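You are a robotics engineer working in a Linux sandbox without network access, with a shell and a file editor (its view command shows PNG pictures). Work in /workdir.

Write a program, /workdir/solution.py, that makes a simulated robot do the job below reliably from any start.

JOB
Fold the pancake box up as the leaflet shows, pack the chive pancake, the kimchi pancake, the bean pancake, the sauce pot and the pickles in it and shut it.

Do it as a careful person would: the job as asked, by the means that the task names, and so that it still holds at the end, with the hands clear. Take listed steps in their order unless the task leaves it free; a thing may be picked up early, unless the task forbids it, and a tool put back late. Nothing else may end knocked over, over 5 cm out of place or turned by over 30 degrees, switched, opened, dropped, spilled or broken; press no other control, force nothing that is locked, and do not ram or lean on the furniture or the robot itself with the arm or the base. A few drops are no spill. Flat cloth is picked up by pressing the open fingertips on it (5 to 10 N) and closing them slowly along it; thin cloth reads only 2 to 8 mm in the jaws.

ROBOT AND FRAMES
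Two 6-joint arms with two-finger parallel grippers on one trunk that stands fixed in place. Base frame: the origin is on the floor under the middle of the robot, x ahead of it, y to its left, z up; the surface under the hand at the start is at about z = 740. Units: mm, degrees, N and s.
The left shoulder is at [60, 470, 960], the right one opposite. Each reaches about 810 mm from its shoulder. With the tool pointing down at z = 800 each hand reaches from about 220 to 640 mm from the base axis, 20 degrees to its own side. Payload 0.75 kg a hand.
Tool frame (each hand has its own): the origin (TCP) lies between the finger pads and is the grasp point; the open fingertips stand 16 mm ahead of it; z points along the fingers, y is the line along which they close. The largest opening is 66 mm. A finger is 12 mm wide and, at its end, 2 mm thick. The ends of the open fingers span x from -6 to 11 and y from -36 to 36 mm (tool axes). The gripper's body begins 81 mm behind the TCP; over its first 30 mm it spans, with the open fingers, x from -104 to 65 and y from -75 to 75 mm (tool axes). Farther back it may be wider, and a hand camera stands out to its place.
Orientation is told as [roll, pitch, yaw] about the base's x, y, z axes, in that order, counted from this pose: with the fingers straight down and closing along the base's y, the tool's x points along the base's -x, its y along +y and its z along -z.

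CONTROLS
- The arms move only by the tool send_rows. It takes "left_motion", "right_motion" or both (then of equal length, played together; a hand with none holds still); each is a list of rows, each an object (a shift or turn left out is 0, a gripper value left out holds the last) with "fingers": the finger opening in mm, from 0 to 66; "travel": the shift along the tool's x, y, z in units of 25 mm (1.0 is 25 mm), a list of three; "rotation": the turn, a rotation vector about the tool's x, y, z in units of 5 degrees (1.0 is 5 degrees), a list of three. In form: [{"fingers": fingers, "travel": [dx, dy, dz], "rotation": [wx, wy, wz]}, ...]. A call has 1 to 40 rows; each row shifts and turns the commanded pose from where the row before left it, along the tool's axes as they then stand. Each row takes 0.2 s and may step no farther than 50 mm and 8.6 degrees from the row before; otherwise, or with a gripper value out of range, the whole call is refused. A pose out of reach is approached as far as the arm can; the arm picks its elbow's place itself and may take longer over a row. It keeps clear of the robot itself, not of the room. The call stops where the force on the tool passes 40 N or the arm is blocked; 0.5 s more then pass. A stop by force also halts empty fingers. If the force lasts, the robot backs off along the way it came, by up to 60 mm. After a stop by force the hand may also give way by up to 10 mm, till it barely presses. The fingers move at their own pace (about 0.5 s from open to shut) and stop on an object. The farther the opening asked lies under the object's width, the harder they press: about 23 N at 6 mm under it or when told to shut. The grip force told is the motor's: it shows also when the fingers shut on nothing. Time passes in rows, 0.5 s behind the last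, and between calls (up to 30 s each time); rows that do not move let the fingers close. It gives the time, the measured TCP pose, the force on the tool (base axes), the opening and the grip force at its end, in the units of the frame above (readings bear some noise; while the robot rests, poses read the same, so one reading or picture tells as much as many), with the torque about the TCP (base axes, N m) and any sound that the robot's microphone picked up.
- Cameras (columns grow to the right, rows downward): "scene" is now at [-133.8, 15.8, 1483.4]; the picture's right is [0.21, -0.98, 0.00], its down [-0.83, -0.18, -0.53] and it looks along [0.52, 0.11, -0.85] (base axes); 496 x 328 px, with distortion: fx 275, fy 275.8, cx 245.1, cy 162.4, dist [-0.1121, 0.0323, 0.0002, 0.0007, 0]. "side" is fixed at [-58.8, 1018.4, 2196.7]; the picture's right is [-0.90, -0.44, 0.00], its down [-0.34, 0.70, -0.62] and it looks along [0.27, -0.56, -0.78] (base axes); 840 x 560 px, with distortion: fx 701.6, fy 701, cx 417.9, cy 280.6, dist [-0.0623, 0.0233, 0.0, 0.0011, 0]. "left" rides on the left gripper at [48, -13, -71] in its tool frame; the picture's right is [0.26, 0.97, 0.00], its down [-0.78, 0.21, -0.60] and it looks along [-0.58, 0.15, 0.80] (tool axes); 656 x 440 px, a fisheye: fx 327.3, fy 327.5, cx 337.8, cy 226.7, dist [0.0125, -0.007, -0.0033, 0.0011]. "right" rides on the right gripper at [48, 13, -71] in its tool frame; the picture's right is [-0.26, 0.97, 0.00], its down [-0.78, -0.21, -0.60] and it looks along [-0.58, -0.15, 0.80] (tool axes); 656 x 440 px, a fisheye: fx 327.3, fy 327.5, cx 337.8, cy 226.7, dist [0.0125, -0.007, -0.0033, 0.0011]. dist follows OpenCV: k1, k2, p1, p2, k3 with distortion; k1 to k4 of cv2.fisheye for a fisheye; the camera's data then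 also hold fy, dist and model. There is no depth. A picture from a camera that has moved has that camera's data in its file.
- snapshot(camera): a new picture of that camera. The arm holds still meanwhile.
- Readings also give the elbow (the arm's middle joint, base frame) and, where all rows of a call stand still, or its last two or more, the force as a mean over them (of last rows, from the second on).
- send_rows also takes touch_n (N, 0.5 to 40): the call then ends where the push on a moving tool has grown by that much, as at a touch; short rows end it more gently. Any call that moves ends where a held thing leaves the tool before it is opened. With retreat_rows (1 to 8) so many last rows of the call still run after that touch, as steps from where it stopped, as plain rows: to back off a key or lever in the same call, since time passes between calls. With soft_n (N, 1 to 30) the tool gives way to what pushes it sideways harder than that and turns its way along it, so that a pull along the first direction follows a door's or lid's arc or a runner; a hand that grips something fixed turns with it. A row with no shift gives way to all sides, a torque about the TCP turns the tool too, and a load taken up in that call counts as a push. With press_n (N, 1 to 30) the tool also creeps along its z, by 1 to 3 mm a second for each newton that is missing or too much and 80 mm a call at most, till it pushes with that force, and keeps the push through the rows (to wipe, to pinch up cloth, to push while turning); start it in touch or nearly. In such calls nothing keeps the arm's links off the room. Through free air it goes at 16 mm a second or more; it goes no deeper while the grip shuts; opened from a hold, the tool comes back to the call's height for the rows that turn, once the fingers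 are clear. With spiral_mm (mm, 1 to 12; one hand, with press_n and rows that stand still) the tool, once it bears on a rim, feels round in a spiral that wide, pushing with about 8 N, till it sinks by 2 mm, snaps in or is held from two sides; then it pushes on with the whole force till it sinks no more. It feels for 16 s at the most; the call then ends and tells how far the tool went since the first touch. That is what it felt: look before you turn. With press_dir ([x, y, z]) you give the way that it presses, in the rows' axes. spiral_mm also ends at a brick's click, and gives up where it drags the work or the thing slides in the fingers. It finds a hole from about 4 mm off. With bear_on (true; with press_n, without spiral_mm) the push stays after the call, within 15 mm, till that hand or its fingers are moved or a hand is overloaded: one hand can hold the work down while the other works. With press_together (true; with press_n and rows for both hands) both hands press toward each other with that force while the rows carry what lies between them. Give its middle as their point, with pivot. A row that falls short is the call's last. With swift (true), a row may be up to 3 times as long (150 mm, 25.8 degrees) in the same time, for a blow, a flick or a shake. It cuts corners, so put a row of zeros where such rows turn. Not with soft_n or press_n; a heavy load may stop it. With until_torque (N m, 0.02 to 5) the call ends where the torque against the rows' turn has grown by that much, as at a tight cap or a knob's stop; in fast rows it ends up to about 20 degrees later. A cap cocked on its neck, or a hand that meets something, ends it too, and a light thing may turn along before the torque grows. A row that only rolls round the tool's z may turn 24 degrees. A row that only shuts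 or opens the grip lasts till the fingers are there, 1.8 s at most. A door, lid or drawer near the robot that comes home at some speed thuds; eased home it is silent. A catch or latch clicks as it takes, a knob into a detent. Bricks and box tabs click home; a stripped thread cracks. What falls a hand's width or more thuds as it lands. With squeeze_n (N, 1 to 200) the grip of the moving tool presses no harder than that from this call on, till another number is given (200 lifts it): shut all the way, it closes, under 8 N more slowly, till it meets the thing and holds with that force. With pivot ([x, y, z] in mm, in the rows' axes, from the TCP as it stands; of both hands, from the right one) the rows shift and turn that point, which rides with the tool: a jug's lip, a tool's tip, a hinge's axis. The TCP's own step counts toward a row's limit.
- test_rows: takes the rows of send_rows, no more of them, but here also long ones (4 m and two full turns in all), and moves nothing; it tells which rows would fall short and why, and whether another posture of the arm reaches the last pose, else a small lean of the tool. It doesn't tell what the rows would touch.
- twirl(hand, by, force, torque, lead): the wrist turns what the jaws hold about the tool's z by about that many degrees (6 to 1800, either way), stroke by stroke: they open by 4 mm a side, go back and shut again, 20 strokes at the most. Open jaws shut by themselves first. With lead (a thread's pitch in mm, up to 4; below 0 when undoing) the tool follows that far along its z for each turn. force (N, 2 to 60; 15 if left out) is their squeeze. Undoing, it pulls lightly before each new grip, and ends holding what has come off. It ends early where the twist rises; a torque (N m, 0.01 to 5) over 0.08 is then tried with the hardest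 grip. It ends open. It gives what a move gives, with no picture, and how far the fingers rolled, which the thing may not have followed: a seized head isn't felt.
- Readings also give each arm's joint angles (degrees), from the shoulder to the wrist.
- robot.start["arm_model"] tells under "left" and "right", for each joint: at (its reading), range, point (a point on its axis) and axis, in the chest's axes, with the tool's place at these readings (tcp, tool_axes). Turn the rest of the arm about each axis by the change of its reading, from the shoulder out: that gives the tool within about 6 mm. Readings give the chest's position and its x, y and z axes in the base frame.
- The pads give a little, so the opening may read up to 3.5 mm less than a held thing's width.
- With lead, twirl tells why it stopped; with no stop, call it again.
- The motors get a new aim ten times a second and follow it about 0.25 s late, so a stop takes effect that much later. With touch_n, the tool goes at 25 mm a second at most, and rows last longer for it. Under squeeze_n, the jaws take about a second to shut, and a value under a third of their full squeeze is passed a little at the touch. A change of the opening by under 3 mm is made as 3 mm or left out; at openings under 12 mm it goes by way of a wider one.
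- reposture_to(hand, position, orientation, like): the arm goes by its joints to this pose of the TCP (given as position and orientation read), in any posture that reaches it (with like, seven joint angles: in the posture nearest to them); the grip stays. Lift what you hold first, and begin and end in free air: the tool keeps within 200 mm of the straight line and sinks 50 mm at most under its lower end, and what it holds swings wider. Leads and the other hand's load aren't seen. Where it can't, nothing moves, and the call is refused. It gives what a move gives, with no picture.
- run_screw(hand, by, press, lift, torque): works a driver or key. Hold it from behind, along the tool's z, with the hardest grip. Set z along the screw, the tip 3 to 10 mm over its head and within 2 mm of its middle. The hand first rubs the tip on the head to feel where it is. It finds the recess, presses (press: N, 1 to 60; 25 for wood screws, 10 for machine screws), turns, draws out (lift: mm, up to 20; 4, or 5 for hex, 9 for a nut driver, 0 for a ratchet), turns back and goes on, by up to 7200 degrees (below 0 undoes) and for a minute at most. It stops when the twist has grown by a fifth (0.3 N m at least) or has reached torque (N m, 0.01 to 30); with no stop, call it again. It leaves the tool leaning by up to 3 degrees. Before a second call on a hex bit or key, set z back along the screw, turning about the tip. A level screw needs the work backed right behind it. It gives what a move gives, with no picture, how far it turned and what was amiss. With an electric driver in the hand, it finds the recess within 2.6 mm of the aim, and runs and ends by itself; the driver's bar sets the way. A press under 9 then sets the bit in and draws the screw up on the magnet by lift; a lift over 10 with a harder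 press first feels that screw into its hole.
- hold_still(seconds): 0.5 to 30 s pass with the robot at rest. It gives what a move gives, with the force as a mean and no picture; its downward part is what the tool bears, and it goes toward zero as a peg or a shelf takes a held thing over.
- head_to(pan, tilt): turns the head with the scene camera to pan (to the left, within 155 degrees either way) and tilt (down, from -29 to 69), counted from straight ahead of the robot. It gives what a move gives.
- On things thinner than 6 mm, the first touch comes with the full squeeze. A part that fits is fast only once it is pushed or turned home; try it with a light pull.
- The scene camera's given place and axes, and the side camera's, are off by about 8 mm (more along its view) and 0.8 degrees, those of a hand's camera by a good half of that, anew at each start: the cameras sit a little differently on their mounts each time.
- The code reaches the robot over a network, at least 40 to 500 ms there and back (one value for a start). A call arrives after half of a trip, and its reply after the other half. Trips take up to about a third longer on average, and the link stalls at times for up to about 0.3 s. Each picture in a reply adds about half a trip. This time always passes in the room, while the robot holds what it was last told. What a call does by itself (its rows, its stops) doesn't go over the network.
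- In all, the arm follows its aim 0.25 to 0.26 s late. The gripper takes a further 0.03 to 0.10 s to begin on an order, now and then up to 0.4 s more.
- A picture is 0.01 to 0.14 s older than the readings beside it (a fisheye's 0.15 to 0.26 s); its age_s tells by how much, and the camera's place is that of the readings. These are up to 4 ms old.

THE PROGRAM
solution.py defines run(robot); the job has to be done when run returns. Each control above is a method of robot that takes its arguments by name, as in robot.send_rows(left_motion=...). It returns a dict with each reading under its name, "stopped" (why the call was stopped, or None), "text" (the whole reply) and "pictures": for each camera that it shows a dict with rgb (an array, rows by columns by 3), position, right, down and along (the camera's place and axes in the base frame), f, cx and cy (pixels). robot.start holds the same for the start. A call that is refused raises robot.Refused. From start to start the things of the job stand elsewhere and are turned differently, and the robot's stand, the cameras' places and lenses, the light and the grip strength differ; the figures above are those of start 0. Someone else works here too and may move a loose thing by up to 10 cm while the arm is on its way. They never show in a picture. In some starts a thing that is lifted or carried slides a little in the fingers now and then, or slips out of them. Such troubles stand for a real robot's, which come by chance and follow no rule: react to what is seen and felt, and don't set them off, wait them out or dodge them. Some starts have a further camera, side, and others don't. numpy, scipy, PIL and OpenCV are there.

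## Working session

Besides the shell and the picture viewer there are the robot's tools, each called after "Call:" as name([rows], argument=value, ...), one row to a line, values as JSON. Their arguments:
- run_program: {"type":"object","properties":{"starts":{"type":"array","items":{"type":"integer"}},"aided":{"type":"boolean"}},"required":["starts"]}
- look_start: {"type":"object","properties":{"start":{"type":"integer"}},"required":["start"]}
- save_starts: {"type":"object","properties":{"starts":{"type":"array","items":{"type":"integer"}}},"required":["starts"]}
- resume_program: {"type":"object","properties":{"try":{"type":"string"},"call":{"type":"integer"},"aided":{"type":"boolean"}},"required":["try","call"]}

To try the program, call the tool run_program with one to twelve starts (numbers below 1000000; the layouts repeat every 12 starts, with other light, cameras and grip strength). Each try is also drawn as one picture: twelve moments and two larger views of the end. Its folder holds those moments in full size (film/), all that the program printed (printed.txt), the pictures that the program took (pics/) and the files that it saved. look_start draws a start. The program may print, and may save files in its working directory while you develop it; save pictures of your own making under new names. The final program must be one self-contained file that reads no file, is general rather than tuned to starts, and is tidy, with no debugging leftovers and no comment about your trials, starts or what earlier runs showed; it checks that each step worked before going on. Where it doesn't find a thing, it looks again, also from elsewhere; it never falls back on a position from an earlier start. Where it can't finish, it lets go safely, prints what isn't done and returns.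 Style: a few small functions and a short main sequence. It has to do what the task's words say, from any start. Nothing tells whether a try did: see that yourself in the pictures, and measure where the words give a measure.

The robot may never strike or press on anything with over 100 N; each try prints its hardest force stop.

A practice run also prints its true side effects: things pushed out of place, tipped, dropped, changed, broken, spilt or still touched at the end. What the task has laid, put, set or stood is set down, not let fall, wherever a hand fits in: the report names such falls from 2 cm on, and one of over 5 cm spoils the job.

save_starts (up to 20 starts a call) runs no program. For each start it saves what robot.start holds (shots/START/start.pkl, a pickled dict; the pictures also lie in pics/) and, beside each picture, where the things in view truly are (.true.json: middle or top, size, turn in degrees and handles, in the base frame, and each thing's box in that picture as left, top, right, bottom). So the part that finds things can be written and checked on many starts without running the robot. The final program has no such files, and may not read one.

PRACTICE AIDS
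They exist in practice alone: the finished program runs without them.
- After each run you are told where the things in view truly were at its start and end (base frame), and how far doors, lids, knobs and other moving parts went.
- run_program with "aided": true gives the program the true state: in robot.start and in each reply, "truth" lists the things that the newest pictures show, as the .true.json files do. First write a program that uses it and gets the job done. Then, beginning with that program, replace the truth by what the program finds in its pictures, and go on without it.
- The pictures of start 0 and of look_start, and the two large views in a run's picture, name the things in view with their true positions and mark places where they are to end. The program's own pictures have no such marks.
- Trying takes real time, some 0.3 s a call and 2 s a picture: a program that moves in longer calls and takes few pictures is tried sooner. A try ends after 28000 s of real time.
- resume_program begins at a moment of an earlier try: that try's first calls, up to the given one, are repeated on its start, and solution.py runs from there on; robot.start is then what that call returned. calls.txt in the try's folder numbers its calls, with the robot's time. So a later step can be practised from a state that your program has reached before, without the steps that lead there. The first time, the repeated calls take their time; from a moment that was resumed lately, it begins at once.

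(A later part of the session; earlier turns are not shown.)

```bash
cd /workdir/w; cat fold.py pack.py
```

```text
# ---------------------------------------------------------------- holding and moving the box

def heel(axes):
    """How far a slanted fingertip's lower corner lies under its middle."""
    return 5 * abs(axes[2, 0])


def hold(rig, arm, x, y, tilt, z=4, force=18):
    """Pin the box to the table with shut fingertips."""
    axes = rig.tilted(arm, *tilt)
    spot = pose([x, y, z + heel(axes)], axes)
    rig.approach(arm, spot.moved(10 * Z))
    rig.go(arm, spot, spot.pushing(-force * Z), step=5)


def work(rig, arm, *poses, step=3, wait=1):
    """Move one hand while the other, which holds the box, leans against its push."""
    holder, plan = rig.other(arm), rig.line(arm, poses, step)
    against = [(holder.aim, holder.gap, holder.push * Z - 0.6 * push * [1, 1, 0]) for _, _, push in plan]
    rig.play({arm: plan, holder: against}, wait)


def insist(rig, arm, most, seconds):
    """Push harder, up to `most` newtons, till the fingers are where they should be; then let the crease set."""
    for _ in range(4):
        aim = rig.aimed(arm)
        way = unit(aim.push)
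        lag = (aim.at - rig.reached(arm).at) @ way
        give = unit(arm.push) @ arm.compliance() @ unit(arm.push)
        if lag < 1 or aim.push @ way > most - 0.05:
            break
        work(rig, arm, aim.pushing(aim.push + min(lag / give, most / 4, most - aim.push @ way) * way))
    rig.call("hold_still", seconds=seconds)


def on_the_way(frame, x, share):
    """The box's frame when it has made this share of the way to lie square, x in front of the robot."""
    return frame.moved(share * np.array([x - frame.origin[0], -frame.origin[1], -atan(*frame.axes[1::-1, 0])]))


def place(rig, x):
    """Drag the box, under a fingertip of each hand, till it lies square, x in front of the robot."""
    spots = {rig.front: pose([55, -45, 5], rig.tilted(rig.front, -8, 18, 0)),
             rig.back: pose([-55, 55, 5], rig.tilted(rig.back, -8, 18, 0))}
    for _ in range(5):
        start, goal = rig.frame, on_the_way(rig.frame, x, 1)
        shift, turn = np.linalg.norm(goal.origin - start.origin), acos(start.axes[0, 0])
        rig.say(f'place {shift:.0f} {turn:.1f}')  #DEV
        if shift < 7 and turn < 2:
            return
        rig.travel({arm: spot.above(15) for arm, spot in spots.items()})
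        rig.play({arm: rig.line(arm, [spot, spot.pushing(-9 * Z)], 4) for arm, spot in spots.items()})
        plans = {arm: [] for arm in spots}
        for share in np.linspace(0, 1, int(shift / 6 + turn) + 3):
            rig.frame = on_the_way(start, x, share)
            for arm, spot in spots.items():
                friction = 3.5 * unit(goal.world(spot.at) - start.world(spot.at))
                plans[arm].append((arm.inverse(*rig.frame.world_pose(spot), arm.aim), 0, friction - 9 * Z))
        rig.play(plans, 3)
        rig.say('drag', rig.back); rig.say('drag', rig.front)  #DEV
        watch(rig, *rig.arms)
        look(rig)
    raise Trouble("the box does not slide to where both hands reach it")


# ---------------------------------------------------------------- folding

def crease(rig, arm, name, least, bend):
    """Bend a crease, a little farther each time, till it stays at `least` degrees or more."""
    for extra in (0, 4, 7, 10):
        bend(extra)
        watch(rig, arm)
        look(rig, name)
        if rig.angles[name] >= least - extra / 3:
            return
    raise Trouble(f"the box's {name} does not stay folded")


def prying(hinge, out, length, axes, lift, push):
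    """Poses that press an open finger on a flat panel's edge, lift it by friction, and let it go."""
    def finger(reach, z, slope, inward=0, upward=0):
        return pose(hinge + reach * out + (z + heel(axes)) * Z, lean(out, slope) @ axes, 66, out, upward * Z - inward * out)
    r = length - 1
    return ([finger(r + 7, 10, 10), finger(r + 6, 0, 10, 0, -3), finger(r, 0, 10, 0.4 * push, -3), finger(r, 0, 12, push, -2)],
            [finger(r * cos(a), r * sin(a), 12 + a / 3, push, lift * min(a / 18, 1) - push * sin(a)) for a in range(6, 37, 6)],
            [finger(r * cos(25), r * sin(25), 20, 0.6 * push), finger(r, r * sin(12), 20), finger(r + 7, r * sin(12), 20)])


def pry(rig, arm, *panel):
    """Bend a flat panel just enough that a fingertip fits under it."""
    touch, lift, release = prying(*panel)
    rig.approach(arm, touch[0])
    work(rig, arm, *touch[1:], step=2)
    rig.say('in', arm)  #DEV
    work(rig, arm, *lift, step=5, wait=3)
    rig.say('lift', arm)  #DEV
    work(rig, arm, *release, step=5)
    rig.say('rel', arm); rig.truly([hand_view(rig, arm)], ['pry'], False)  #DEV


def on_edge(hinge, out, length, axes, angle, force, hug):
    """An open finger under a panel's edge at this angle, pushing it on with `force` and toward its crease with `hug`."""
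    along, onward = cos(angle) * out + sin(angle) * Z, cos(angle) * Z - sin(angle) * out
    edge, steep = hinge + 1.5 * Z + length * along - 1.5 * onward, max(angle, 62)
    tip = edge - min(np.interp(angle, [25, 70], [8, 13]), edge[2]) * (cos(steep) * out + sin(steep) * Z)
    return pose(tip + heel(axes) * Z, axes, np.interp(angle, [20, 90], [60, 30]), out,
                force * onward - np.interp(angle, [30, 70], [min(hug, 3 * force), 0]) * along)


ENDS = {"far": 1, "near": -1}
SIDE_TILTS = {"near": ((0, 20, 90), (0, 36, 65)), "far": ((0, 38, 90), (0, 36, 105))}


def on_side(rig, end, angle, force):
    out = ENDS[end] * X
    axes = lean(out, np.interp(angle, [50, 110], [22, 8])) @ rig.tilted(rig.back, *SIDE_TILTS[end][0])
    return on_edge(101.5 * out + 50 * Y, out, 48.2, axes, angle, force, 6)


def fold_side(rig, end):
    """Raise a side and bend it far over, so that it springs back to upright."""
    arm, name, out = rig.back, end + " side", ENDS[end] * X

    def bend(extra):
        now = rig.angles.get(name, 0)
        first, most = max(8, now - 15), 152 + extra * (now > 60)
        if now < 8:
            pry(rig, arm, 101.5 * out + 50 * Y, out, 48.2, rig.tilted(arm, *SIDE_TILTS[end][0]), 7, 13.3)
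        rig.approach(arm, on_side(rig, end, first, 0).moved(8 * out), 110 * (now >= 8))
        work(rig, arm, on_side(rig, end, first, 0),
             *[on_side(rig, end, a, np.interp(a, [first - 4, first + 25, 135, 150], [0, 6.5, 6.5, 9]))
               for a in np.linspace(first + 2, most, 15)], step=6)
        rig.say('arc', arm)  #DEV
        insist(rig, arm, 13 + extra / 2, 5)
        rig.say('held', arm)  #DEV
        work(rig, arm, *[on_side(rig, end, a, max(0, a - 88) / 8.6) for a in range(140, 69, -10)], step=6)
        rig.angles[name] = 90
    place(rig, {"near": 460, "far": 370}[end])
    hold(rig, rig.front, 35 * ENDS[end], 0, SIDE_TILTS[end][1])
    look(rig)
    crease(rig, arm, name, 86, bend)


EAR_TILTS = {"far": ((7, 28, 71), (-27, 20, 90)), "near": ((27, 15, 35), (29, 28, 92))}


def propping(rig, holder, end, gap):
    """One fingertip on the floor of the box and, when wide open, the other against the inside of a side."""
    sign, y, axes = ENDS[end], 52 * rig.side(holder), rig.tilted(holder, *EAR_TILTS[end][1])
    span, z = 66 * abs(axes[:, 1]), 4 + heel(axes)
    return pose([sign * (98.5 + 0.14 * (z + span[2]) - span[0] - 5 * abs(axes[0, 0])), y, z], axes, gap, -sign * X)


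def on_ear(rig, arm, end, angle, force):
    """Shut fingers behind an ear's upper edge when the ear stands at this angle."""
    out, way, axes = ENDS[end] * X, rig.side(arm) * Y, rig.tilted(arm, *EAR_TILTS[end][0])
    up, inward = sin(86) * Z + cos(86) * out, cos(86) * Z - sin(86) * out
    along, onward = cos(angle) * way + sin(angle) * inward, cos(angle) * inward - sin(angle) * way
    shaft = 18 * axes[:, 2] / (axes[:, 2] @ up)
    edge = 101.5 * out + 93.3 * way + 1.5 * Z + 46 * up + (np.interp(angle, [0, 60], [42, 36]) + shaft @ along / 2) * along
    return pose(edge - max(9, 4 - shaft @ onward) * onward - shaft, axes, push=force * onward)


def tap_side(rig, arm, end):
    """Nudge a side, which the prop has eased outward, upright again."""
    sign, axes = ENDS[end], rig.aimed(arm).axes
    shaft = 15 * axes[:, 2] / axes[2, 2]
    touch = pose([sign * (103 + max(8 - sign * shaft[0], 4)), -85 - shaft[1], 34], axes)
    rig.go(arm, on_ear(rig, arm, end, 20, 0), touch.moved(22 * sign * X))
    work(rig, arm, touch.pushing(-2 * sign * X))
    rig.say('tap', arm)  #DEV
    work(rig, arm, touch.moved(22 * sign * X))


def fold_ear(rig, arm, end):
    """Turn an ear far in, so that it springs back to square, while the other hand props its side."""
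    name, most, least = (end + " back ear", 160, 90) if arm is rig.back else (end + " front ear", 143, 80)
    holder = rig.other(arm)

    def bend(extra):
        first = 45 if rig.angles.get(name, 0) > 60 else -40
        rig.go(holder, propping(rig, holder, end, 66).pushing(-14 * Z), step=3)
        rig.travel({arm: on_ear(rig, arm, end, first, 0)}, 75)
        work(rig, arm, *[on_ear(rig, arm, end, a, np.interp(a, [-20, 10], [0, 1.6]))
                         for a in np.linspace(first + 10, most + extra, 15)], step=9)
        insist(rig, arm, 4, 3)
        rig.say('held', arm)  #DEV
        work(rig, arm, *[on_ear(rig, arm, end, a, max(0, a - 85) / 38) for a in np.linspace(135, 70, 6)], step=9)
        rig.go(holder, propping(rig, holder, end, 40).pushing(-14 * Z), step=3)
        if arm is rig.front:
            tap_side(rig, arm, end)
        rig.angles[name] = least + 5
    watch(rig, *rig.arms)
    place(rig, 395)
    loose = propping(rig, holder, end, 40)
    rig.approach(holder, loose.moved(10 * Z))
    rig.go(holder, loose, loose.pushing(-14 * Z), step=3)
    look(rig)
    crease(rig, arm, name, least, bend)


def on_front(angle, force):
    axes = lean(-Y, np.interp(angle, [50, 95], [22, 0])) @ lean(-X, 10) @ DOWN
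    return on_edge(-96.5 * Y, -Y, 100.5, axes, angle, force, 3)


def raise_front(rig):
    """Bend the front wall up against the ears."""
    arm = rig.front

    def bend(extra):
        pry(rig, arm, -96.5 * Y, -Y, 100.5, DOWN, 3.3, 6.5 + extra / 3)
        work(rig, arm, on_front(4, 0).moved(-8 * Y))
        work(rig, arm, on_front(4, 0), on_front(4, 1),
             *[on_front(a, np.interp(a, [5, 35], [1, 3.3])) for a in np.linspace(10, 95, 12)], step=8, wait=8)
        rig.say('up', arm)  #DEV
        work(rig, arm, *[on_front(a, np.interp(a, [50, 95], [0, 3.3])) for a in np.linspace(90, 35, 6)], step=8)
        rig.angles["front"] = 47
    watch(rig, *rig.arms)
    place(rig, 395)
    hold(rig, rig.back, 13, 38, (8, 27, 68))
    look(rig)
    crease(rig, arm, "front", 38, bend)


def rolling():
    """Poses that push the front wall upright, and the inner wall over its top and down inside."""
    axes = lean(-X, 10) @ DOWN

    def upright_at(a):
        onward = np.array([0, sin(a), cos(a)])
        return pose([0, -96.5 - 86 * cos(a), 1.5 + 86 * sin(a)] - 4 * onward, lean(-Y, np.interp(a, [60, 95], [25, 0])) @ axes,
                    np.interp(a, [40, 95], [0, 30]), Y, np.interp(a, [45, 90], [0, 3]) * onward)

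    def over_at(a):
        along, onward = np.array([0, sin(a), cos(a)]), np.array([0, cos(a), -sin(a)])
        tip = [0, -96.5 + 6.5 * sin(a / 2), 50.7 + 6.5 * cos(a / 2)] + 34 * along - 2 * onward
        gap = np.interp(a, [20, 70], [30, 46]) if a < 90 else tip[1] + np.interp(a, [90, 130], [104, 99])
        return pose(tip - np.interp(a, [20, 90], [5, 0]) * Y, axes, gap, Y, np.interp(a, [0, 80, 110, 160], [3, 7, 7, 0]) * onward)
    return [upright_at(a) for a in np.linspace(42, 90, 6)], [over_at(a) for a in range(30, 141, 10)]


def lock_front(rig):
    """Roll the inner wall over the ears, pinch the double wall and press its tabs home."""
    arm, (up, over) = rig.front, rolling()
    axes = over[0].axes

    def bend(_):
        rig.approach(arm, up[0].moved(-25 * Y))
        work(rig, arm, *up, step=8)
        rig.say('up', arm)  #DEV
        work(rig, arm, *over, step=5)
        rig.say('over', arm)  #DEV
        work(rig, arm, pose([0, -85, 20], axes, 28), pose([0, -85, 7], axes, 28, push=-5 * Z))
        rig.say('down', arm)  #DEV
        work(rig, arm, pose([0, -93.3, 7], axes, 8), pose([0, -93.3, 7], axes), step=2, wait=5)
        rig.say('shut', arm)  #DEV
        work(rig, arm, pose([0, -93.3, 4], axes, push=-6 * Z), step=2, wait=5)
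        pinched = arm.opening < 12
        work(rig, arm, pose([0, -93.3, 8], axes, 22), wait=5)
        rig.go(arm, pose([0, -93.3, 70], axes, 22))
        if pinched:
            rig.approach(arm, pose([0, -93.3, 62], axes), 0)
            rig.go(arm, pose([0, -93.3, 54], axes, push=-10 * Z), pose([0, -93.3, 54], axes, push=-26 * Z), step=3, wait=3)
            rig.say('press', arm)  #DEV
        rig.angles.update(front=90, top=90, inner=90)
    crease(rig, arm, "front", 85, bend)


def raise_back(rig):
    """Bend the back wall up by the far end of the lid."""
    arm = rig.back

    def hook(a):
        return pose([0, 96.5 + 247.5 * cos(a), 2 + 247.5 * sin(a)], lean(Y, np.interp(a, [40, 95], [48, 36])) @ DOWN, 66, Y)

    def bend(extra):
        pry(rig, arm, 96.5 * Y, Y, 271.5, DOWN, 1.2, 7 + extra / 3)
        work(rig, arm, hook(1).moved(30 * Y), hook(1), step=8)
        work(rig, arm, *map(hook, np.linspace(3, 103, 14)), step=14, wait=15)
        rig.say('up', arm)  #DEV
        work(rig, arm, *map(hook, np.linspace(95, 38, 8)), step=14)
        rig.go(arm, rig.aimed(arm).backed(50))
        rig.angles.update(back=38, lid=7)
    watch(rig, *rig.arms)
    place(rig, 395)
    hold(rig, rig.front, 0, 0, (0, 25, 90))
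    look(rig)
    crease(rig, arm, "back", 25, bend)


def jaws(rig, name, along, swing, roll, spot, gap, sink=0):
    """Jaws that reach round a rim of the lid, at a spot (outward, upward) from the crease of the panel there."""
    _, out, crease_at, _ = PANELS[name]
    axis = np.cross(out, Z)
    y = rot(axis, roll) @ Z
    z = rot(y, swing) @ rot(axis, roll) @ -out
    at = (crease_at + spot[0]) * out + along * abs(axis) + (1.5 + spot[1]) * Z
    at, *ends = folded("lid", at + [0 * Z, np.cross(z, y), -y, z], {**rig.angles, "back": rig.angles["back"] - sink})
    return pose(at, (ends - at).T, gap)


def twist(rig, name, along, swing, most, sink=0):
    """Take a wing or the flap between the fingers and turn it about its crease."""
    arm = rig.back

    def grip(a, gap=0):
        spot = (27 - sink / 2) * np.array([cos(a), sin(a)])
        return jaws(rig, name, along, swing, a, spot, gap, np.interp(a, [55, most], [0, sink]))
    rig.travel({arm: grip(0, 60).backed(50)}, 265)
    rig.go(arm, grip(0, 60))
    rig.settle(arm)
    rig.go(arm, grip(0), wait=4)
    rig.say('grip', arm)  #DEV
    if arm.opening > 1:
        rig.go(arm, *map(grip, np.linspace(0, most, 8)), wait=5)
        rig.say('twist', arm)  #DEV
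        rig.go(arm, *map(grip, np.linspace(most, most - 56, 4)))
        rig.angles[name] = 0.52 * most
    loose = rig.aimed(arm).moved(0, gap=24)
    rig.go(arm, loose, wait=3)
    rig.go(arm, loose.backed(45))


def squeeze(rig, name, most):
    """Press a half-folded wing nearly flat on the lid, with one finger behind the lid."""
    arm, sign = rig.back, ENDS[name.split()[0]]

    def grip(a, more):
        tip, edge = np.array([-23, -1.5]), 40 * np.array([cos(a), sin(a)])
        roll = atan(*(edge - tip))
        spot = (tip + edge) / 2 + np.clip(roll / 8, -3, 3) * np.array([cos(roll), -sin(roll)])
        return jaws(rig, name, 293, sign * (90 - 0.37 * roll), -roll, spot, np.linalg.norm(edge - tip) + more)
    wide = jaws(rig, name, 293, sign * 87, -10, (-3, 20), 66)
    rig.travel({arm: wide.backed(85)}, 250)
    rig.go(arm, wide)
    rig.settle(arm)
    rig.go(arm, grip(73, -2).moved(0, gap=66), grip(73, -2), wait=3)
    rig.say('touch', arm)  #DEV
    rig.go(arm, *[grip(a, np.interp(a, [73, 150], [-2, -5])) for a in np.linspace(73, most, 9)], step=4, wait=25)
    rig.say('squeeze', arm)  #DEV
    rig.go(arm, grip(135, -2), grip(112, -1), grip(92, 2), wide, step=4, wait=3)
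    rig.go(arm, wide.backed(85))
    rig.angles[name] = 88


def fold_wing(rig, end):
    name = end + " wing"
    crease(rig, rig.back, name, 55, lambda extra: twist(rig, name, 292, 68 * ENDS[end], 130))
    crease(rig, rig.back, name, 84, lambda extra: squeeze(rig, name, 156 + extra / 2))


def fold_flap(rig):
    crease(rig, rig.back, "flap", 50, lambda extra: twist(rig, "flap", -30, 20, 115 + extra, 20))


def fold_box(rig):
    for end in ("near", "far"):
        fold_side(rig, end)
    for arm in (rig.back, rig.front):
        for end in ENDS:
            fold_ear(rig, arm, end)
    raise_front(rig)
    lock_front(rig)
    raise_back(rig)
    for end in ENDS:
        fold_wing(rig, end)
    fold_flap(rig)


# ---------------------------------------------------------------- the food

LOOKOUTS = [(470, 370, 200, 0), (350, 250, 180, 0), (530, 420, 190, 25), (270, 400, 190, 0), (400, 520, 190, 10),
            (550, 240, 180, 25), (610, 450, 170, 25), (380, 370, 190, 10), (270, 570, 200, 0), (270, 220, 200, 0),
            (320, 60, 200, 10), (420, 80, 200, 15)]
ANY_YAW = range(0, 180, 10)


def survey(rig, foods):
    """Look over the table with both hands till these foods have been seen."""
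    missing = list(foods)
    for x, y, z, pitch in LOOKOUTS:
        goals = {arm: rig.at([x, y * np.sign(arm.shoulder[1]), TABLE + z], lean(-X, pitch) @ DOWN, 66)
                 for arm in rig.arms if y > 150 or arm is rig.front}
        rig.travel({arm: goal.above(headroom(rig, arm) + 20) for arm, goal in goals.items()}, headroom(rig, rig.back))
        for view in [hand_view(rig, arm) for arm in goals]:
            for food in list(missing):
                if place_seen := spot(view, food):
                    rig.foods[food] = place_seen[:2]
                    missing.remove(food)
        if not missing:
            return
    raise Trouble(f"the {missing[0].name} is not to be seen")


def headroom(rig, arm):
    """How high an arm's fingertips must go to pass over the box."""
    return 235 if arm is rig.back and rig.angles.get("back") else 80 if rig.angles else 50


def grip_for(arm, middle, yaws, pitch):
    """The easiest tool axes of this pitch that reach a spot with the jaws along one of the yaws, or None."""
    options = []
    for axes in [upright(yaw + half) @ rot(Y, -pitch) for yaw in yaws for half in (0, 180)]:
        tips = middle, middle + 100 * Z
        q = np.max([abs(arm.inverse(tip, axes, EASY)) for tip in tips], 0)
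        if max(np.linalg.norm(arm.wrist(tip, axes)) for tip in tips) < 582 and q[1] < 68 and q[4] < 120 and q[5] < 150:
            options.append((q[3] + q[5], axes))
    return min(options, key=lambda option: option[0], default=(0, None))[1]


def yaws_of(food, yaw):
    return [yaw] if food.length > food.width else ANY_YAW


def locate(rig, arm, food):
    """Find a food from close above, starting where it was last seen."""
    for _ in range(5):
        middle, yaw = rig.foods[food]
        grips = (grip_for(arm, middle, yaws, pitch) for yaws in (yaws_of(food, yaw), ANY_YAW) for pitch in range(0, 49, 8))
        axes = next((axes for axes in grips if axes is not None), None)
        if axes is None:
            raise Trouble(f"the {food.name} lies out of reach")
        above = rig.at(middle + 95 * Z + 22 * axes[:, 0] - 40 * axes[:, 2] * [1, 1, 0], axes, 66)
        far = np.linalg.norm((above.at - rig.aimed(arm).at)[:2]) > 60
        rig.travel({arm: above}, headroom(rig, arm) if far else 80)
        place_seen = spot(hand_view(rig, arm), food, 3 * (abs(rig.frame.local(middle)) < 100).all())
        rig.say(f'locate {food.name} {place_seen and (place_seen[0] - middle, round(place_seen[2], 1))}')  #DEV
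        if not place_seen:
            survey(rig, [food])
            continue
        rig.foods[food] = place_seen[:2]
        if np.linalg.norm(place_seen[0] - middle) < 25 and place_seen[2] < 5:
            return place_seen[:2]
    raise Trouble(f"the {food.name} is not to be seen clearly")


def carry(rig, arm, food, goal, yaws, steepest):
    """Pick a food up and set it down at `goal`. Tells whether the arm reaches both places."""
    middle, yaw = rig.foods[food]
    for pitch in range(0, steepest + 1, 4):
        take, leave = grip_for(arm, middle, yaws_of(food, yaw), pitch), grip_for(arm, goal, yaws, pitch)
        if take is not None and leave is not None:
            break
    else:
        return False
    depth = max(food.height - 14, 3 + heel(take))
    start, end = (rig.at(at + depth * Z + 8 * axes[:, 2] * [1, 1, 0], axes, 0) for at, axes in ((middle, take), (goal, leave)))
    rig.approach(arm, start.moved(25 * Z, gap=66), 60)
    rig.go(arm, start.moved(0, gap=66), step=8)
    rig.say(f'down {pitch}', arm)  #DEV
    rig.go(arm, start, wait=8, squeeze_n=4)
    rig.say('grip', arm)  #DEV
    height = headroom(rig, arm)
    held = (abs(arm.opening - food.width + 2) < 6 and rig.go(arm, start.above(height), step=12, carrying=True)
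            and rig.play({arm: rig.swing(arm, end.above(height), 20)}, carrying=True)
            and rig.go(arm, end.above(65), step=15, carrying=True) and arm.opening > food.width - 12)
    rig.say(f'carried {held}', arm); rig.truly([hand_view(rig, arm)], [], False)  #DEV
    if held:
        rig.settle(arm)
        rig.go(arm, end.moved(10 * Z), step=8)
        rig.go(arm, end, step=3, wait=2)
        rig.foods[food] = goal, atan(leave[1, 0], leave[0, 0])
        rig.say('set', arm)  #DEV
    loose = rig.aimed(arm).moved(0, gap=food.width + 6 if held else 66)
    rig.go(arm, loose, wait=4, squeeze_n=200)
    rig.go(arm, loose.above(70), step=10)
    return True


def rake(rig, arm, food):
    """Draw a food that lies too far off for a grip nearer, with both fingertips behind it."""
    middle, yaw = rig.foods[food]
    away = unit((middle - arm.shoulder) * [1, 1, 0])
    if food.length > food.width:
        away = max((rot(Z, yaw + turn) @ X for turn in (0, 90, 180, 270)), key=away.dot)
    axes = upright(atan(away[1], away[0])) @ rot(Y, -34)
    behind = middle + (22 + max(food.width, food.length * abs(away @ rot(Z, yaw) @ X)) / 2) * away + 7 * Z
    rig.approach(arm, rig.at(behind + 25 * Z, axes, 40), 60)
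    rig.go(arm, rig.at(behind, axes, 40), rig.at(behind - 100 * away, axes, 40), rig.at(behind - 90 * away, axes, 40), step=6)
    rig.foods[food] = middle - 90 * away, yaw


def work_room(rig):
    """Points of the table that the box passes over, and that the hands come close to as they fold it."""
    frames = [on_the_way(rig.frame, x, share) for x, share in ((460, 0.4), (460, 0.7), (460, 1), (415, 1), (370, 1))]
    hands = on_the_way(rig.frame, 395, 1).world([(x, y, 0) for x in (-40, 20) for y in (-215, 400, 430, 460)])
    return cKDTree(np.vstack([frame.world(card({}).edges[:, 0]) for frame in frames] + [hands]))


def set_aside(rig, arm, food):
    """Move a food to the nearest free spot within easy reach."""
    spots = PLAN[rig.table]
    room = work_room(rig).query(spots)[0]
    for other, (middle, _) in rig.foods.items():
        if other is not food:
            room = np.minimum(room, np.linalg.norm(spots - middle, axis=1) - other.length / 2)
    reach = np.linalg.norm((spots - arm.shoulder)[:, :2], axis=1)
    cost = (np.linalg.norm(spots - rig.foods[food][0], axis=1) + 30 * np.maximum(0, food.length / 2 + 32 - room)
            + 30 * np.maximum(0, abs(reach - 420) - 130))
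    if not carry(rig, arm, food, spots[cost.argmin()], ANY_YAW, 32):
        rake(rig, arm, food)


def arm_for(rig, food):
    return rig.arms[int(rig.foods[food][0][1] < 0)]


def clear_table(rig):
    """Find the food, and move what lies in the way of the folding."""
    survey(rig, FOODS)
    for food in FOODS:
        arm, room = arm_for(rig, food), work_room(rig)

        def in_the_way(middle, yaw):
            half = (food.length - food.width) / 2 * rot(Z, yaw) @ X
            return room.query([middle - half, middle + half])[0].min() < food.width / 2 + 18
        tries = 0
        while in_the_way(*rig.foods[food]) and in_the_way(*locate(rig, arm, food)):
            if (tries := tries + 1) > 4:
                raise Trouble(f"the {food.name} stays in the way")
            set_aside(rig, arm, food)
            locate(rig, arm, food)


SLOTS = [(42, 31, 90), (-42, 31, 90), (0, -48, 90), (59, -47, 50), (-59, -47, 130)]


def pack(rig, food):
    """Lay a food in its slot in the box; the slots of the long pancakes are on the side of the arm that brings them."""
    arm, (x, y, turn) = arm_for(rig, food), SLOTS[FOODS.index(food)]
    flip = rig.side(arm) if food.height < 20 else -rig.side(arm)
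    for _ in range(6):
        watch(rig, *rig.arms)
        look(rig)
        other = rig.other(arm)
        rig.travel({other: rig.aimed(other).moved(90 * rig.side(other) * Y)}, 0)
        goal, way = rig.frame.world([x, flip * y, 3]), rig.frame.axes @ rot(Z, flip * turn) @ X
        locate(rig, arm, food)
        if not carry(rig, arm, food, goal, [atan(way[1], way[0])], 16):
            set_aside(rig, arm, food)
        middle, yaw = locate(rig, arm, food)
        if np.linalg.norm(middle - goal) < 8 and (food.length == food.width or abs(way @ rot(Z, yaw) @ Y) < sin(10)):
            return
    raise Trouble(f"the {food.name} does not get into the box")


# ---------------------------------------------------------------- shutting

def on_lid(angle):
    """A finger behind the lid, when back wall and lid together have turned by this angle."""
    at = folded("lid", np.array([-40, 295, -2]), {"back": min(angle - 6, 93), "lid": max(6, angle - 93)})
    axes = lean(-X, 10) @ lean(Y, np.interp(angle, [40, 150], [50, 45])) @ DOWN
    return pose(at, axes, np.interp(angle, [150, 163], [66, 0]), Y, np.interp(angle, [140, 145], [0, -3]) * Z)


def lower_lid(rig):
    """Swing the lid over till its wings are inside and its flap is just above the front wall."""
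    arm, first = rig.back, rig.angles["back"] + rig.angles["lid"] - 7
    hold(rig, rig.front, 0, -94, (-5, 45, 20), 52, 10)
    rig.travel({arm: on_lid(first).moved(50 * Y)}, 250)
    rig.go(arm, *map(on_lid, np.linspace(first, 100, 12)), step=10)
    rig.go(arm, *map(on_lid, range(105, 141, 5)), step=5)
    rig.say('at140', arm)  #DEV
    lifted = rig.aimed(rig.front).above(66)
    rig.go(rig.front, lifted, lifted.moved(10 * Z - 45 * Y))
    rig.go(arm, *map(on_lid, np.linspace(145, 163, 4)), step=5)
    rig.say('low', arm)  #DEV
    rig.angles.update(back=90, lid=73)


def fork(lid, flap, more=0):
    """One fingertip on the lid and the other on the flap, when their creases stand at these angles."""
    angles = {"back": 90, "lid": lid, "flap": flap}
    upper, lower = folded("lid", np.array([35, 298, 0]), angles), folded("flap", np.array([35, 350, 0]), angles)
    span = upper - lower
    return pose(upper + Z, lean(-Y, atan(span[2], span[1])) @ DOWN, np.linalg.norm(span) + more, Y)


def tuck_flap(rig):
    """Bend the flap in behind the front wall and press the lid home, with a finger behind the box as a stop."""
    arm, ready = rig.front, fork(73, min(rig.angles["flap"], 75) - 3, 4)
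    rig.travel({arm: ready.moved(15 * Z)})
    rig.go(arm, ready, step=8)
    rig.say('fork', arm)  #DEV
    stop = pose([0, 100, 36], rig.aimed(rig.back).axes)
    rig.go(rig.back, rig.aimed(rig.back).above(110), stop.moved([0, 25, 60]), stop.moved(25 * Y), stop.pushing(-2 * Y), step=10)
    work(rig, arm, *[fork(73, flap, -2).pushing((flap - 55) / 8 * Y) for flap in (60, 75, 90, 104)], wait=3)
    rig.say('push', arm)  #DEV
    work(rig, arm, *[fork(lid, flap, -2).pushing([0, 5, -2]) for lid, flap in ((77, 102), (81, 97))], step=2)
    rig.say('in', arm)  #DEV
    work(rig, arm, fork(82, 20).pushing(-3 * Z), fork(90, 0).pushing(-5 * Z), fork(90, 0).pushing(-10 * Z), wait=10)
    rig.say('press', arm)  #DEV
    rig.play({hand: rig.line(hand, [rig.aimed(hand).above(80).moved(20 * Y)], 10) for hand in rig.arms})
    rig.angles.update(lid=90, flap=90)


def shut(rig):
    watch(rig, *rig.arms)
    look(rig, "back")
    lower_lid(rig)
    watch(rig, rig.front)
    look(rig)
    tuck_flap(rig)
    watch(rig, *rig.arms)
    look(rig, "lid")
    if rig.angles["back"] + rig.angles["lid"] < 177:
        raise Trouble("the lid does not stay down")
```

```bash
cd /workdir/w; cat steps.py dev.py mk.py dry.sh
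```

```text
def start(rig):
    rig.call("head_to", pan=0, tilt=52)
    if not any(calibrate(rig) for _ in range(3)):
        raise Trouble("the hands' pictures of the box do not agree")
    rig.anchor()

STEPS = [("start", start), ("clear", clear_table), ("nside", fold_side, "near"), ("fside", fold_side, "far"),
         *[(a[0] + e[0] + "ear", lambda rig, a, e: fold_ear(rig, getattr(rig, a), e), a, e) for a in ("back", "front") for e in ENDS],
         ("front", raise_front), ("lock", lock_front), ("back", raise_back), ("fwing", fold_wing, "far"), ("nwing", fold_wing, "near"), ("flap", fold_flap),
         *[(f.name.split()[0], pack, f) for f in FOODS], ("shut", shut)]


import pickle, base64, zlib
KEEP=globals().get('KEEP',False)
from scipy.spatial import cKDTree
np.set_printoptions(precision=1,suppress=True,linewidth=190)
SHORT=lambda n:n.replace('pancake box','').strip().replace(' ','') or 'box'
def _cub(x,y,z,d=9):
    g=np.stack(np.meshgrid(*[np.linspace(a,b,int(abs(b-a)/d)+2) for a,b in(x,y,z)],indexing='ij'),-1); m=np.ones(g.shape[:3],bool); m[1:-1,1:-1,1:-1]=0; return g[m]
BODY=np.r_[_cub((-20,20),(-77,77),(-100,-73)),_cub((20,67),(-30,30),(-93,-72)),_cub((-110,-40),(-22,22),(-138,-92)),_cub((-38,25),(-35,35),(-225,-100))]
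def fingers(gap):
    out=[]
    for z in np.linspace(16.4,-73,24):
        x0=np.interp(-z,[-16.4,50,73],[-1,-26,-20]); x1=np.interp(-z,[-16.4,35,50,73],[9.3,20,29,20]); y0=(16.4-z)*.088; y1=np.interp(-z,[-16.4,10,35,57],[2,13,22,26])
        for x in np.linspace(x0,x1,7):
            out+=[(x,s*(gap/2+y0),z) for s in(1,-1)]+[(4+(x-4)*.4,s*(gap/2+y1),z) for s in(1,-1)]
    return np.array(out)
def cloud(arm,q,gap,links=True):
    t,R=arm.forward(q); tcp=t-R@TIP; w=tcp-HAND*R[:,2]; e=arm.shoulder+UPPER*(rot(Z,q[0])@rot(Y,q[1]+CRANK))[:,2]
    F=rot(Z,q[0])@rot(Y,q[1]+q[2])
    return np.r_[BODY@R.T+tcp,_cub((-28,28),(-32,32),(0,300),15)@F.T+e],fingers(gap)@R.T+tcp
def f0(v): return ','.join(f'{x:.0f}' for x in np.round(v)+0.)
class Dev(Rig):
    def __init__(s,robot):
        super().__init__(robot); s.truth={}; s.fresh=set(); s.log=[]; s.n=0; s.worst={}; s.looks=[]; s.known={}; s.recent={}; s.told={}; s.stand=None; s.step=''; s.mock=type(robot).__name__=='Mock'; s.note(robot.start)
    def __getstate__(s): return {k:v for k,v in s.__dict__.items() if k not in('robot','log','looks','mock')}
    def note(s,r):
        if 'truth' in r: s.fresh=set()
        for t in r.get('truth',[]):
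            n=SHORT(t['name'])
            if n=='box': s.tsense=np.sign(cos(t['yaw']))
            s.truth[n]=t; s.fresh.add(n)
        if 't' in r: s.t=r['t']; s.recent={}
        if 'truth' in r: s.recent.update(s.trueangles()); s.known.update(s.recent)
        s.log.append({**{k:v for k,v in r.items() if k!='pictures' or KEEP},'n':s.n,'step':s.step,'aim':[a.aim for a in s.arms],'q':[a.joints+a.offsets for a in s.arms]})
        for l in r.get('text','').split('\n'):
            if l and not l.startswith(('t:','left','right','chest','head','stopped','taken')) and 'picture' not in l and s.n>6: s.out('   ',s.n,l)
    def call(s,control,**k):
        if (type(s.robot).__name__=='Mock'): s.robot.rig=s
        r=super().call(control,**k); s.n+=1; s.note(r)
        if r.get('stopped'): s.out('  STOP',s.n,r['stopped'][:90])
        return r
    def low(s,key,v,lim):
        if v<lim: s.worst[key]=min(v,s.worst.get(key,1e9))
    def play(s,plans,wait=1,**k):
        if (type(s.robot).__name__=='Mock'):
          for i in range(max(map(len,plans.values()))):
            cl=[]
            for a in s.arms:
                q,gap,_=plans[a][min(i,len(plans[a])-1)] if a in plans else (a.aim,a.gap,0)
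                b,f=cloud(a,q,gap); c=np.r_[b,f]; cl.append(c); n='B' if a is s.back else 'F'
                if a not in plans: continue
                s.low(n+'reach',600-np.linalg.norm(a.wrist(*a.forward(q))),15); s.low(n+'q2',70-q[1],4); s.low(n+'q4',175-abs(q[3]),15); s.low(n+'q5',min(126-q[4],q[4]+105),6); s.low(n+'q6',175-abs(q[5]),10); s.low(n+'sing',abs(q[4]),6)
                s.low(n+'table',b[:,2].min()-740,15); s.low(n+'plat',np.hypot(np.maximum(c[:,0]-175,0),np.maximum(c[:,2]-833,0)).min(),45)
                s.low(n+'card',cKDTree(s.frame.world(walls(s.angles))).query(b)[0].min(),10)
                s.low(n+'leaf',np.min(np.where((abs(c[:,1])<330)&(c[:,2]<1020),615+(c[:,2]-740)*.4-c[:,0],99)),10)
            s.low('hands',cKDTree(cl[0]).query(cl[1],distance_upper_bound=40)[0].min(),25)
        return super().play(plans,wait,**k)
    def anchor(s):
        if not s.truth: return
        b=s.truth['box']; s.stand=(s.frame.origin.copy(),np.array(b['centre']),atan(-s.frame.axes[0,1],s.frame.axes[1,1])-b['yaw'])
    def mapped(s,c): return s.stand[0]+rot(Z,s.stand[2])@(c-s.stand[1])*[1,1,0]
    def trueframe(s):
        b=s.truth['box']; return Frame(s.mapped(b['centre']),rot(Z,b['yaw']+s.stand[2])@Y)
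    def trueangles(s):
        out={}
        for k in s.fresh:
            if 'now' in s.truth[k]:
                n=s.truth[k]['name'][12:].replace('lid ','').replace(' wall','').replace('wall ','')
                for a,b in(('far','right' if s.tsense>0 else 'left'),('near','left' if s.tsense>0 else 'right')): n=n.replace(b,a)
                out[n]=s.truth[k]['now']
        return out
    def truly(s,views,unsure,use=True):
        if s.mock: return s.say('look') if s.worst else None
        rec=dict(step=s.step,n=s.n,views=[(v.picture,v.origin,v.axes) for v in views],unsure=unsure,use=use,prior=(s.frame.origin,s.frame.axes[:,1]),angles=dict(s.angles),push=[bool(a.push.any()) for a in s.arms],q=[(a.joints+a.offsets,a.opening) for a in s.arms]); s.looks.append(rec)
        if not s.truth: return
        f=s.trueframe(); rec.update(frame=(f.origin,f.axes[:,1]),true=dict(s.known),seen=dict(s.recent),truth=dict(s.truth))
        s.say('look '+' '.join(f'{k}={v:.0f}' for k,v in s.recent.items() if k in unsure or abs(v-s.told.get(k,0))>2.5)); s.told.update({k:v for k,v in s.recent.items() if k in unsure or abs(v-s.told.get(k,0))>2.5})
        if use: s.frame=f; s.angles.update({k:v for k,v in s.recent.items() if k in s.angles})
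    def say(s,tag,arm=None):
        o=[f'{s.n} {tag}']
        if arm: a,r=s.aimed(arm),s.reached(arm); o+=['e',f0(r.at-a.at),'P',f0(a.push),'F',f0(arm.force@s.frame.axes),f'g{arm.opening:.0f}']
        if s.stand:
            f=s.trueframe(); d=[*s.frame.local(f.origin)[:2],atan(*(f.axes[:,0]@s.frame.axes)[1::-1]),s.truth['box']['tilt']]
            if max(map(abs,d))>1.5 and not s.mock: o+=['box',f0(d)]
        if s.worst: o+=['!!',s.step]+[f'{k}:{v:.0f}' for k,v in s.worst.items()]
        s.worst={}; s.out(*o)
    def out(s,*o):
        if s.mock: print(*o)
        else: print(*o,file=open('notes.txt','a'))
    def mark(s,name):
        s.say(f'== {name} t={s.t:.0f}'); pickle.dump((s.n,{**s.__getstate__(),'arms':[a.__dict__ for a in s.arms],'frame':s.frame.__dict__,'foods':{f.name:v for f,v in s.foods.items()}}),open(f'ck_{name}.pkl','wb'))
def run(robot):
    g=Dev(robot); todo=STEPS
    if RESUME:
        name,blob=RESUME; d=pickle.loads(zlib.decompress(base64.b64decode(blob)))[1]
        for a,v in zip(g.arms,d.pop('arms')): a.__dict__.update(v)
        g.frame.__dict__.update(d.pop('frame')); g.__dict__.update(d); g.foods={f:g.foods[f.name] for f in FOODS if f.name in g.foods}; todo=STEPS[[f[0] for f in STEPS].index(name)+1:]
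    try:
        for name,f,*args in todo:
            g.step=name; f(g,*args); g.mark(name)
            if name==UNTIL: break
    except Trouble as e: g.say(f'TROUBLE {e}'); print(g.step,'TROUBLE',e)
    finally: pickle.dump(g.log,open('log.pkl','wb')); pickle.dump(g.looks,open('looks.pkl','wb'))
# mk.py steps.py [resume=run:name] [until=name] [dry=7,0]
import zlib,sys,base64,glob,pickle,os
a=dict(x.split('=') for x in sys.argv[2:]); res=None
if 'resume' in a:
    r,n=a['resume'].split(':'); f=glob.glob(f'/workdir/runs/{r}*/ck_{n}.pkl')[0]; res=(n,base64.b64encode(zlib.compress(open(f,'rb').read()))); print('resume',f.split('/')[-2],'call',pickle.load(open(f,'rb'))[0])
src=''.join(open(f).read() for f in ['core.py','rig.py','box.py','see.py','room.py','eyes.py','fold.py','pack.py',*sys.argv[1].split('+'),'dev.py'])+f'\nRESUME={res!r}\nUNTIL={a.get("until")!r}\n'
open('../solution.py','w').write(src)
if 'dry' in a:
    sys.path.insert(0,'/workdir'); import solution as S, numpy as np, json
    os.makedirs('/tmp/dry',exist_ok=True); os.chdir('/tmp/dry')
    class Mock:
        rig=None; wide=2
        class Refused(Exception): pass
        def __init__(s,i):
            s.start=pickle.load(open(f'/workdir/shots/{i}/start.pkl','rb')); s.start['truth']=json.load(open(f'/workdir/shots/{i}/pics/000_scene.true.json'))['things']; s.r={k:v for k,v in s.start.items() if k not in('pictures','text')}; s.r['stopped']=None
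        def put(s,a,q,gap):
            t,R=a.forward(q); s.r.update({a.name+'_position':t-R@S.TIP,a.name+'_orientation':S.Rotation.from_matrix(R@S.DOWN).as_euler('xyz',degrees=True),a.name+'_joint angles':np.insert(q*a.signs,2,0),a.name+'_opening':gap})
        def send_rows(s,**k):
            if 'squeeze_n' in k: s.wide=50 if k['squeeze_n']<20 else 2
            for a in s.rig.arms:
                s.put(a,a.aim-a.offsets,max(a.gap,s.wide))
                for r in k.get(a.name+'_motion',[]):
                    s.r['t']+=.2
                    if np.linalg.norm(r['travel'])>2 or np.linalg.norm(r['rotation'])>1.72: print('REFUSED',s.rig.n,np.linalg.norm(r['travel'])*25,np.linalg.norm(r['rotation'])*5)
            return dict(s.r)
        def reposture_to(s,hand,position,orientation,like):
            return dict(s.r)
        def __getattr__(s,n): return lambda **k:dict(s.r)
    def calibrate(g):
        S.head_view(g); b=g.truth['box']; g.frame=S.Frame(b['centre'],S.rot(S.Z,b['yaw'])@S.Y); g.table=(abs(S.PLAN[...,0]-445)<150)&(abs(S.PLAN[...,1])<560); return True
    def spot(g,food,floor=0):
        t=g.truth[S.SHORT(food.name)]
        if g.step=='clear' and g.n<17+int(a.get('long',0)): return None
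        return (*g.foods.get(food,(np.array([*t['centre'][:2],740.]),t['yaw'])),0)
    S.calibrate=calibrate; S.spot=spot; S.hand_view=lambda g,arm:g; S.raw_view=lambda g,c:S.View({},S.X,S.DOWN)
    for i in eval('np.r_['+a['dry']+']'): print('--- start',i); S.run(Mock(i))
python3 mk.py "$@" 2>&1 | grep -E '!!|REF|---|resume|Error|line|TROUB|== shut' | sed 's/ e 0,0,0.*!!/ !!/; s/(array.*!!/!!/'
```

```bash
cd /workdir/w; cat t7.py t4.py t6.py ds.py tune.py v.py; sh dry.sh steps.py dry=7
```

```text
from t4 import *
L=log(42,19); arms,S=shots(L); rnd=np.random.default_rng(0)
for k in(0,1):
    s=S[1+k]; tip,R,_=s[3]; o,A=R.T@(s[1].origin-tip),R.T@s[1].axes
    m=np.max([x[1].picture['rgb'][...,0] for x in S[1+k:17:2]],0)>85; m=cv2.erode(np.uint8(m),np.ones((25,25)),borderValue=0)
    sg=1-2*k; C=np.c_[rnd.uniform(270,730,3000),sg*rnd.uniform(170,640,3000),np.full(3000,757)]; yaw=rnd.uniform(0,180,3000)
    G=np.array([(a,b,0) for a in(-1,-.3,.3,1) for b in(-1,1)])*([42,20,0] if k==0 else [20,20,0]); P=np.array([c+G@rot(Z,y).T for c,y in zip(C,yaw)])
    cands=[]
    for x in range(270,640,40):
      for y in range(220,620,50):
        for z in(170,220):
          for t in(0,12,25):
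            ax=lean(-X,t)@DOWN; at=np.array([x,sg*y,740+z]); q=arms[k].inverse(at,ax,EASY)
            if np.linalg.norm(arms[k].wrist(at,ax))>565 or q[4]>115 or q[4]<15: continue
            v=View({**s[1].picture,'rgb':m},at+ax@o,ax@A)
            cands.append(((x,y,z,t),(v.colours(v.pixels(P))>.5).all(1)&(np.linalg.norm(C-v.origin,axis=1)<(400 if k==0 else 350))))
    seen=np.zeros(3000,bool)
    for i in range(8):
        c,ok=max(cands,key=lambda c:(c[1]|seen).sum()); seen|=ok; print(c,round(seen.mean(),2),end='; ')
    print()
from t1 import *
CAL=pickle.load(open('cal42.pkl','rb'))
NAMES=['chive pancake','sauce pot','kimchi pancake','pickles','bean pancake']
def load(st,run=42):
    L=log(run,st); arms,S=shots(L); v,o,y=CAL[st]; T=truths(L); b=T['pancake box']
    V=[s[1].moved(v[24:30]) if s[0] is None else true_view(s,v[(k:=12*(s[0].name=='right')):k+6],v[k+6:k+12]) for s in S]
    dy=atan(-y[0],y[1])-b['yaw']
    return V,{n:(o+rot(Z,dy)@(np.array(T[n]['centre'])-b['centre'])*[1,1,0],T[n]['yaw']+dy) for n in NAMES}
if __name__=='__main__':
    ims=[]
    D=[load(st) for st in range(12,24)]
    for i,n in enumerate(NAMES):
        for V,T in D:
            v=V[17+i]; c=v.pixels(T[n][0]+12*Z); g=np.stack(np.meshgrid(*[np.linspace(-1,1,150)*(125 if i in(0,2) else 85)]*2),-1)
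            ims.append(np.uint8(v.colours(c-g)))
    sheet(ims,12)
from t4 import *
for st in eval('np.r_['+sys.argv[1]+']'):
    V,T=load(st); o=[str(st)]; t=time.time()
    for f in FOODS:
        c,y=T[f.name]; R=[spot(v,f) for v in V[1:]]; r=R[16+NAMES.index(f.name)]
        e=[np.linalg.norm(q[0]-c) for q in R if q]
        o+=[f'| {len(e)} max{max(e,default=0):.0f}',f'{r[2]:.1f} far{max([np.linalg.norm(v.origin-c) for v,q in zip(V[1:],R) if q]):.0f}'+(f' {(r[1]-y+90)%180-90:.0f}' if f.length>60 else '') if r else 'NONE']
    print(*o,f'{(time.time()-t)/105:.2f}')
import pickle,glob,numpy as np,cv2,sys,time
from PIL import Image
np.set_printoptions(precision=1,suppress=True,linewidth=190)
def log(run,st): return pickle.load(open(f'/workdir/runs/{run:03d}_start{st}/log.pkl','rb'))
def sheet(ims,cols,f='/workdir/w/a.png',scale=1):
    h=max(i.shape[0] for i in ims); w=max(i.shape[1] for i in ims); rows=-(-len(ims)//cols)
    a=np.zeros((rows*h,cols*w,3),np.uint8)
    for k,i in enumerate(ims): a[k//cols*h:k//cols*h+i.shape[0],k%cols*w:k%cols*w+i.shape[1]]=i if i.ndim==3 else i[...,None]
    if scale!=1: a=cv2.resize(a,None,fx=scale,fy=scale,interpolation=cv2.INTER_AREA if scale<1 else cv2.INTER_CUBIC)
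    Image.fromarray(a).save(f)
def truths(L): return {t['name']:t for r in L for t in r.get('truth',[])}
from ds import *
for f in('core','rig','box','see','room','eyes','fold'): exec(compile(open(f+'.py').read(),f+'.py','exec'))
class R: start=pickle.load(open('../shots/7/start.pkl','rb'))
g=Rig(R)
def why(arm,poses,hands=None,card=None):
    out={}; last=None
    for p in poses:
        tip,axes=g.frame.world_pose(p); q=arm.inverse(tip,axes,EASY if last is None else last)
        f,b=hull(arm,q,p.gap); P=np.vstack([f,b]); x,y,z=P.T
        d=dict(reach=590-np.linalg.norm(arm.wrist(tip,axes)),q2=5*(69-q[1]),q4=2*(168-abs(q[3])),q5=3*min(123-q[4],q[4]+102),sing=2*(abs(q[4])-8),q6=2*(168-abs(q[5])),plat=np.hypot(np.maximum(x-175,0),np.maximum(z-833,0)).min()-40,leaf=np.where((abs(y)<330)&(z<1020),615+.4*(z-740)-x,99).min(),table=b[:,2].min()-760)
        if hands: d['hands']=hands.query(P,distance_upper_bound=70)[0].min()-12
        if card: d['card']=3*(card.query(P,distance_upper_bound=30)[0].min()-3)
        for k,v in d.items(): out[k]=min(out.get(k,99),v)
        last=q
    k=min(out,key=out.get); return round(out[k],1),k
def opt(score,ranges,cap=22,tries=300):
    least,liked,most=np.array(ranges,float).T; rnd=np.random.default_rng(0)
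    worth=lambda v:min(score(*v)[0],cap)-10*np.linalg.norm((v-liked)/(most-least+1e-9))
    top,tw=liked,worth(liked); first=score(*liked)
    for s in np.geomspace(.4,.02,tries):
        v=np.clip(top+s*(most-least)*rnd.normal(size=len(top))*(rnd.random(len(top))<.5),least,most).round()
        if (n:=worth(v))>tw: top,tw=v,n
    print(*first,'->',top.astype(int).tolist(),*score(*top))
if __name__=='__main__':
    for end,x in(('near',450),('near',440),('far',370),('far',395)):
        g.frame=Frame([x,0],Y); out=ENDS[end]*X; g.angles={'near side':90} if end=='far' else {}
        def sc(a,hx,hy,h0,h1,h2):
            SIDE_TILTS[end]=((0,a,90),(h0,h1,h2)); P=prying(101.5*out+50*Y,out,48.2,g.tilted(g.back,0,a,90),0,0)
            path=[P[0][0].above(110),P[0][1],P[1][-1],on_side(g,end,8,0).moved(8*out)]+[on_side(g,end,t,0) for t in(50,90,125,160)]
            return min(why(g.back,path),why(g.front,[pose([hx,hy,7],g.tilted(g.front,h0,h1,h2))],swept(g.frame,g.back,path)))
        s=ENDS[end]; T=SIDE_TILTS[end]; print(end,x,end=' '); opt(sc,[(10,T[0][1],45),sorted([20*s,35*s,40*s]),(-40,0,20),(-20,0,20),(15,36,50),(0,T[1][2],130)],tries=150)
    g.frame=Frame([395,0],Y); g.angles={'near side':88,'far side':88}
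    for name,(t,y,h) in list(EARS.items()):
        arm=g.back if 'back' in name else g.front; H=g.other(arm); s=ENDS[name.split()[0]]; cd=cKDTree(g.frame.world(walls(g.angles,[name.split()[0]+' side'])))
        def sc(*v):
            EARS[name]=(v[:3],v[3],v[4:]); path=[on_ear(g,arm,name,a,0) for a in(-40,20,70,120,165 if arm is g.back else 150)]; path+=[path[0].above(75),path[2].above(110)]
            return min(why(arm,path),why(H,[propping(g,H,name,66)],swept(g.frame,arm,path),cd),why(H,[propping(g,H,name,40).above(110)]))
        print(name,end=' '); opt(sc,[(-30,t[0],30),(0,t[1],40),(-20,t[2],120),(-70,y,70),sorted([-22*s,h[0],-38*s]),(0,h[1],50),(65,h[2],115)]); g.angles[name]=88
import sys,glob
from cam import *
# v.py run idx,idx,... [cols] [scale]
d=sorted(glob.glob('/workdir/runs/'+(sys.argv[1] if sys.argv[1]!='-' else '')+'*'))[-1]
fs=[f for f in sorted(glob.glob(d+'/pics/*.png'),key=lambda f:int(f.split('/')[-1].split('_')[0])) if '/000_' not in f]
sel=eval('np.r_['+sys.argv[2]+']') if len(sys.argv)>2 and sys.argv[2]!='all' else range(len(fs))
print(len(fs),[fs[i].split('/')[-1] for i in sel])
def im(f):
    a=load(f)['rgb']
    if 'side' in f: return cv2.resize(a[140:420,210:630],(656,440),interpolation=cv2.INTER_CUBIC)
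    if 'scene' in f: return cv2.resize(a[80:244,125:371],(656,440),interpolation=cv2.INTER_CUBIC)
    return a[::-1,::-1]
sheet([im(fs[i]) for i in sel],int(sys.argv[3]) if len(sys.argv)>3 else 3,scale=float(sys.argv[4]) if len(sys.argv)>4 else .75)
--- start 7
35 down 16 !! clear Bleaf:-50
36 grip !! clear Bleaf:-50
39 carried True !! clear Bleaf:-45
50 drag !! nside Freach:2 Fleaf:5 Fq2:3
62 arc !! nside Bplat:43 hands:25
71 drag !! fside hands:9
83 arc !! fside Bq2:3
204 grip !! fwing Breach:5 Bleaf:8
205 twist !! fwing Bleaf:9 Bcard:5
210 look !! fwing Bcard:5
216 squeeze !! fwing Bcard:2
220 look !! fwing Bcard:2
225 twist !! nwing Bcard:5
230 look !! nwing Bcard:5
236 squeeze !! nwing Bcard:6
240 look !! nwing Bcard:8
245 twist !! flap Bcard:1
250 look !! flap Bcard:1
264 carried True !! chive Breach:-6
273 look !! kimchi Breach:8
302 carried True !! bean Breach:-6
313 locate sauce pot !! sauce Fleaf:-22
316 down 32 !! sauce Fleaf:-111
317 grip !! sauce Fleaf:-100
320 carried True !! sauce Fleaf:-95
334 down 4 !! sauce Fleaf:-29
335 grip !! sauce Fleaf:-29
338 carried True !! sauce Fleaf:-24
379 fork !! shut hands:15
381 push !! shut hands:24
387 look !! shut Freach:-5
387 == shut t=1815
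```

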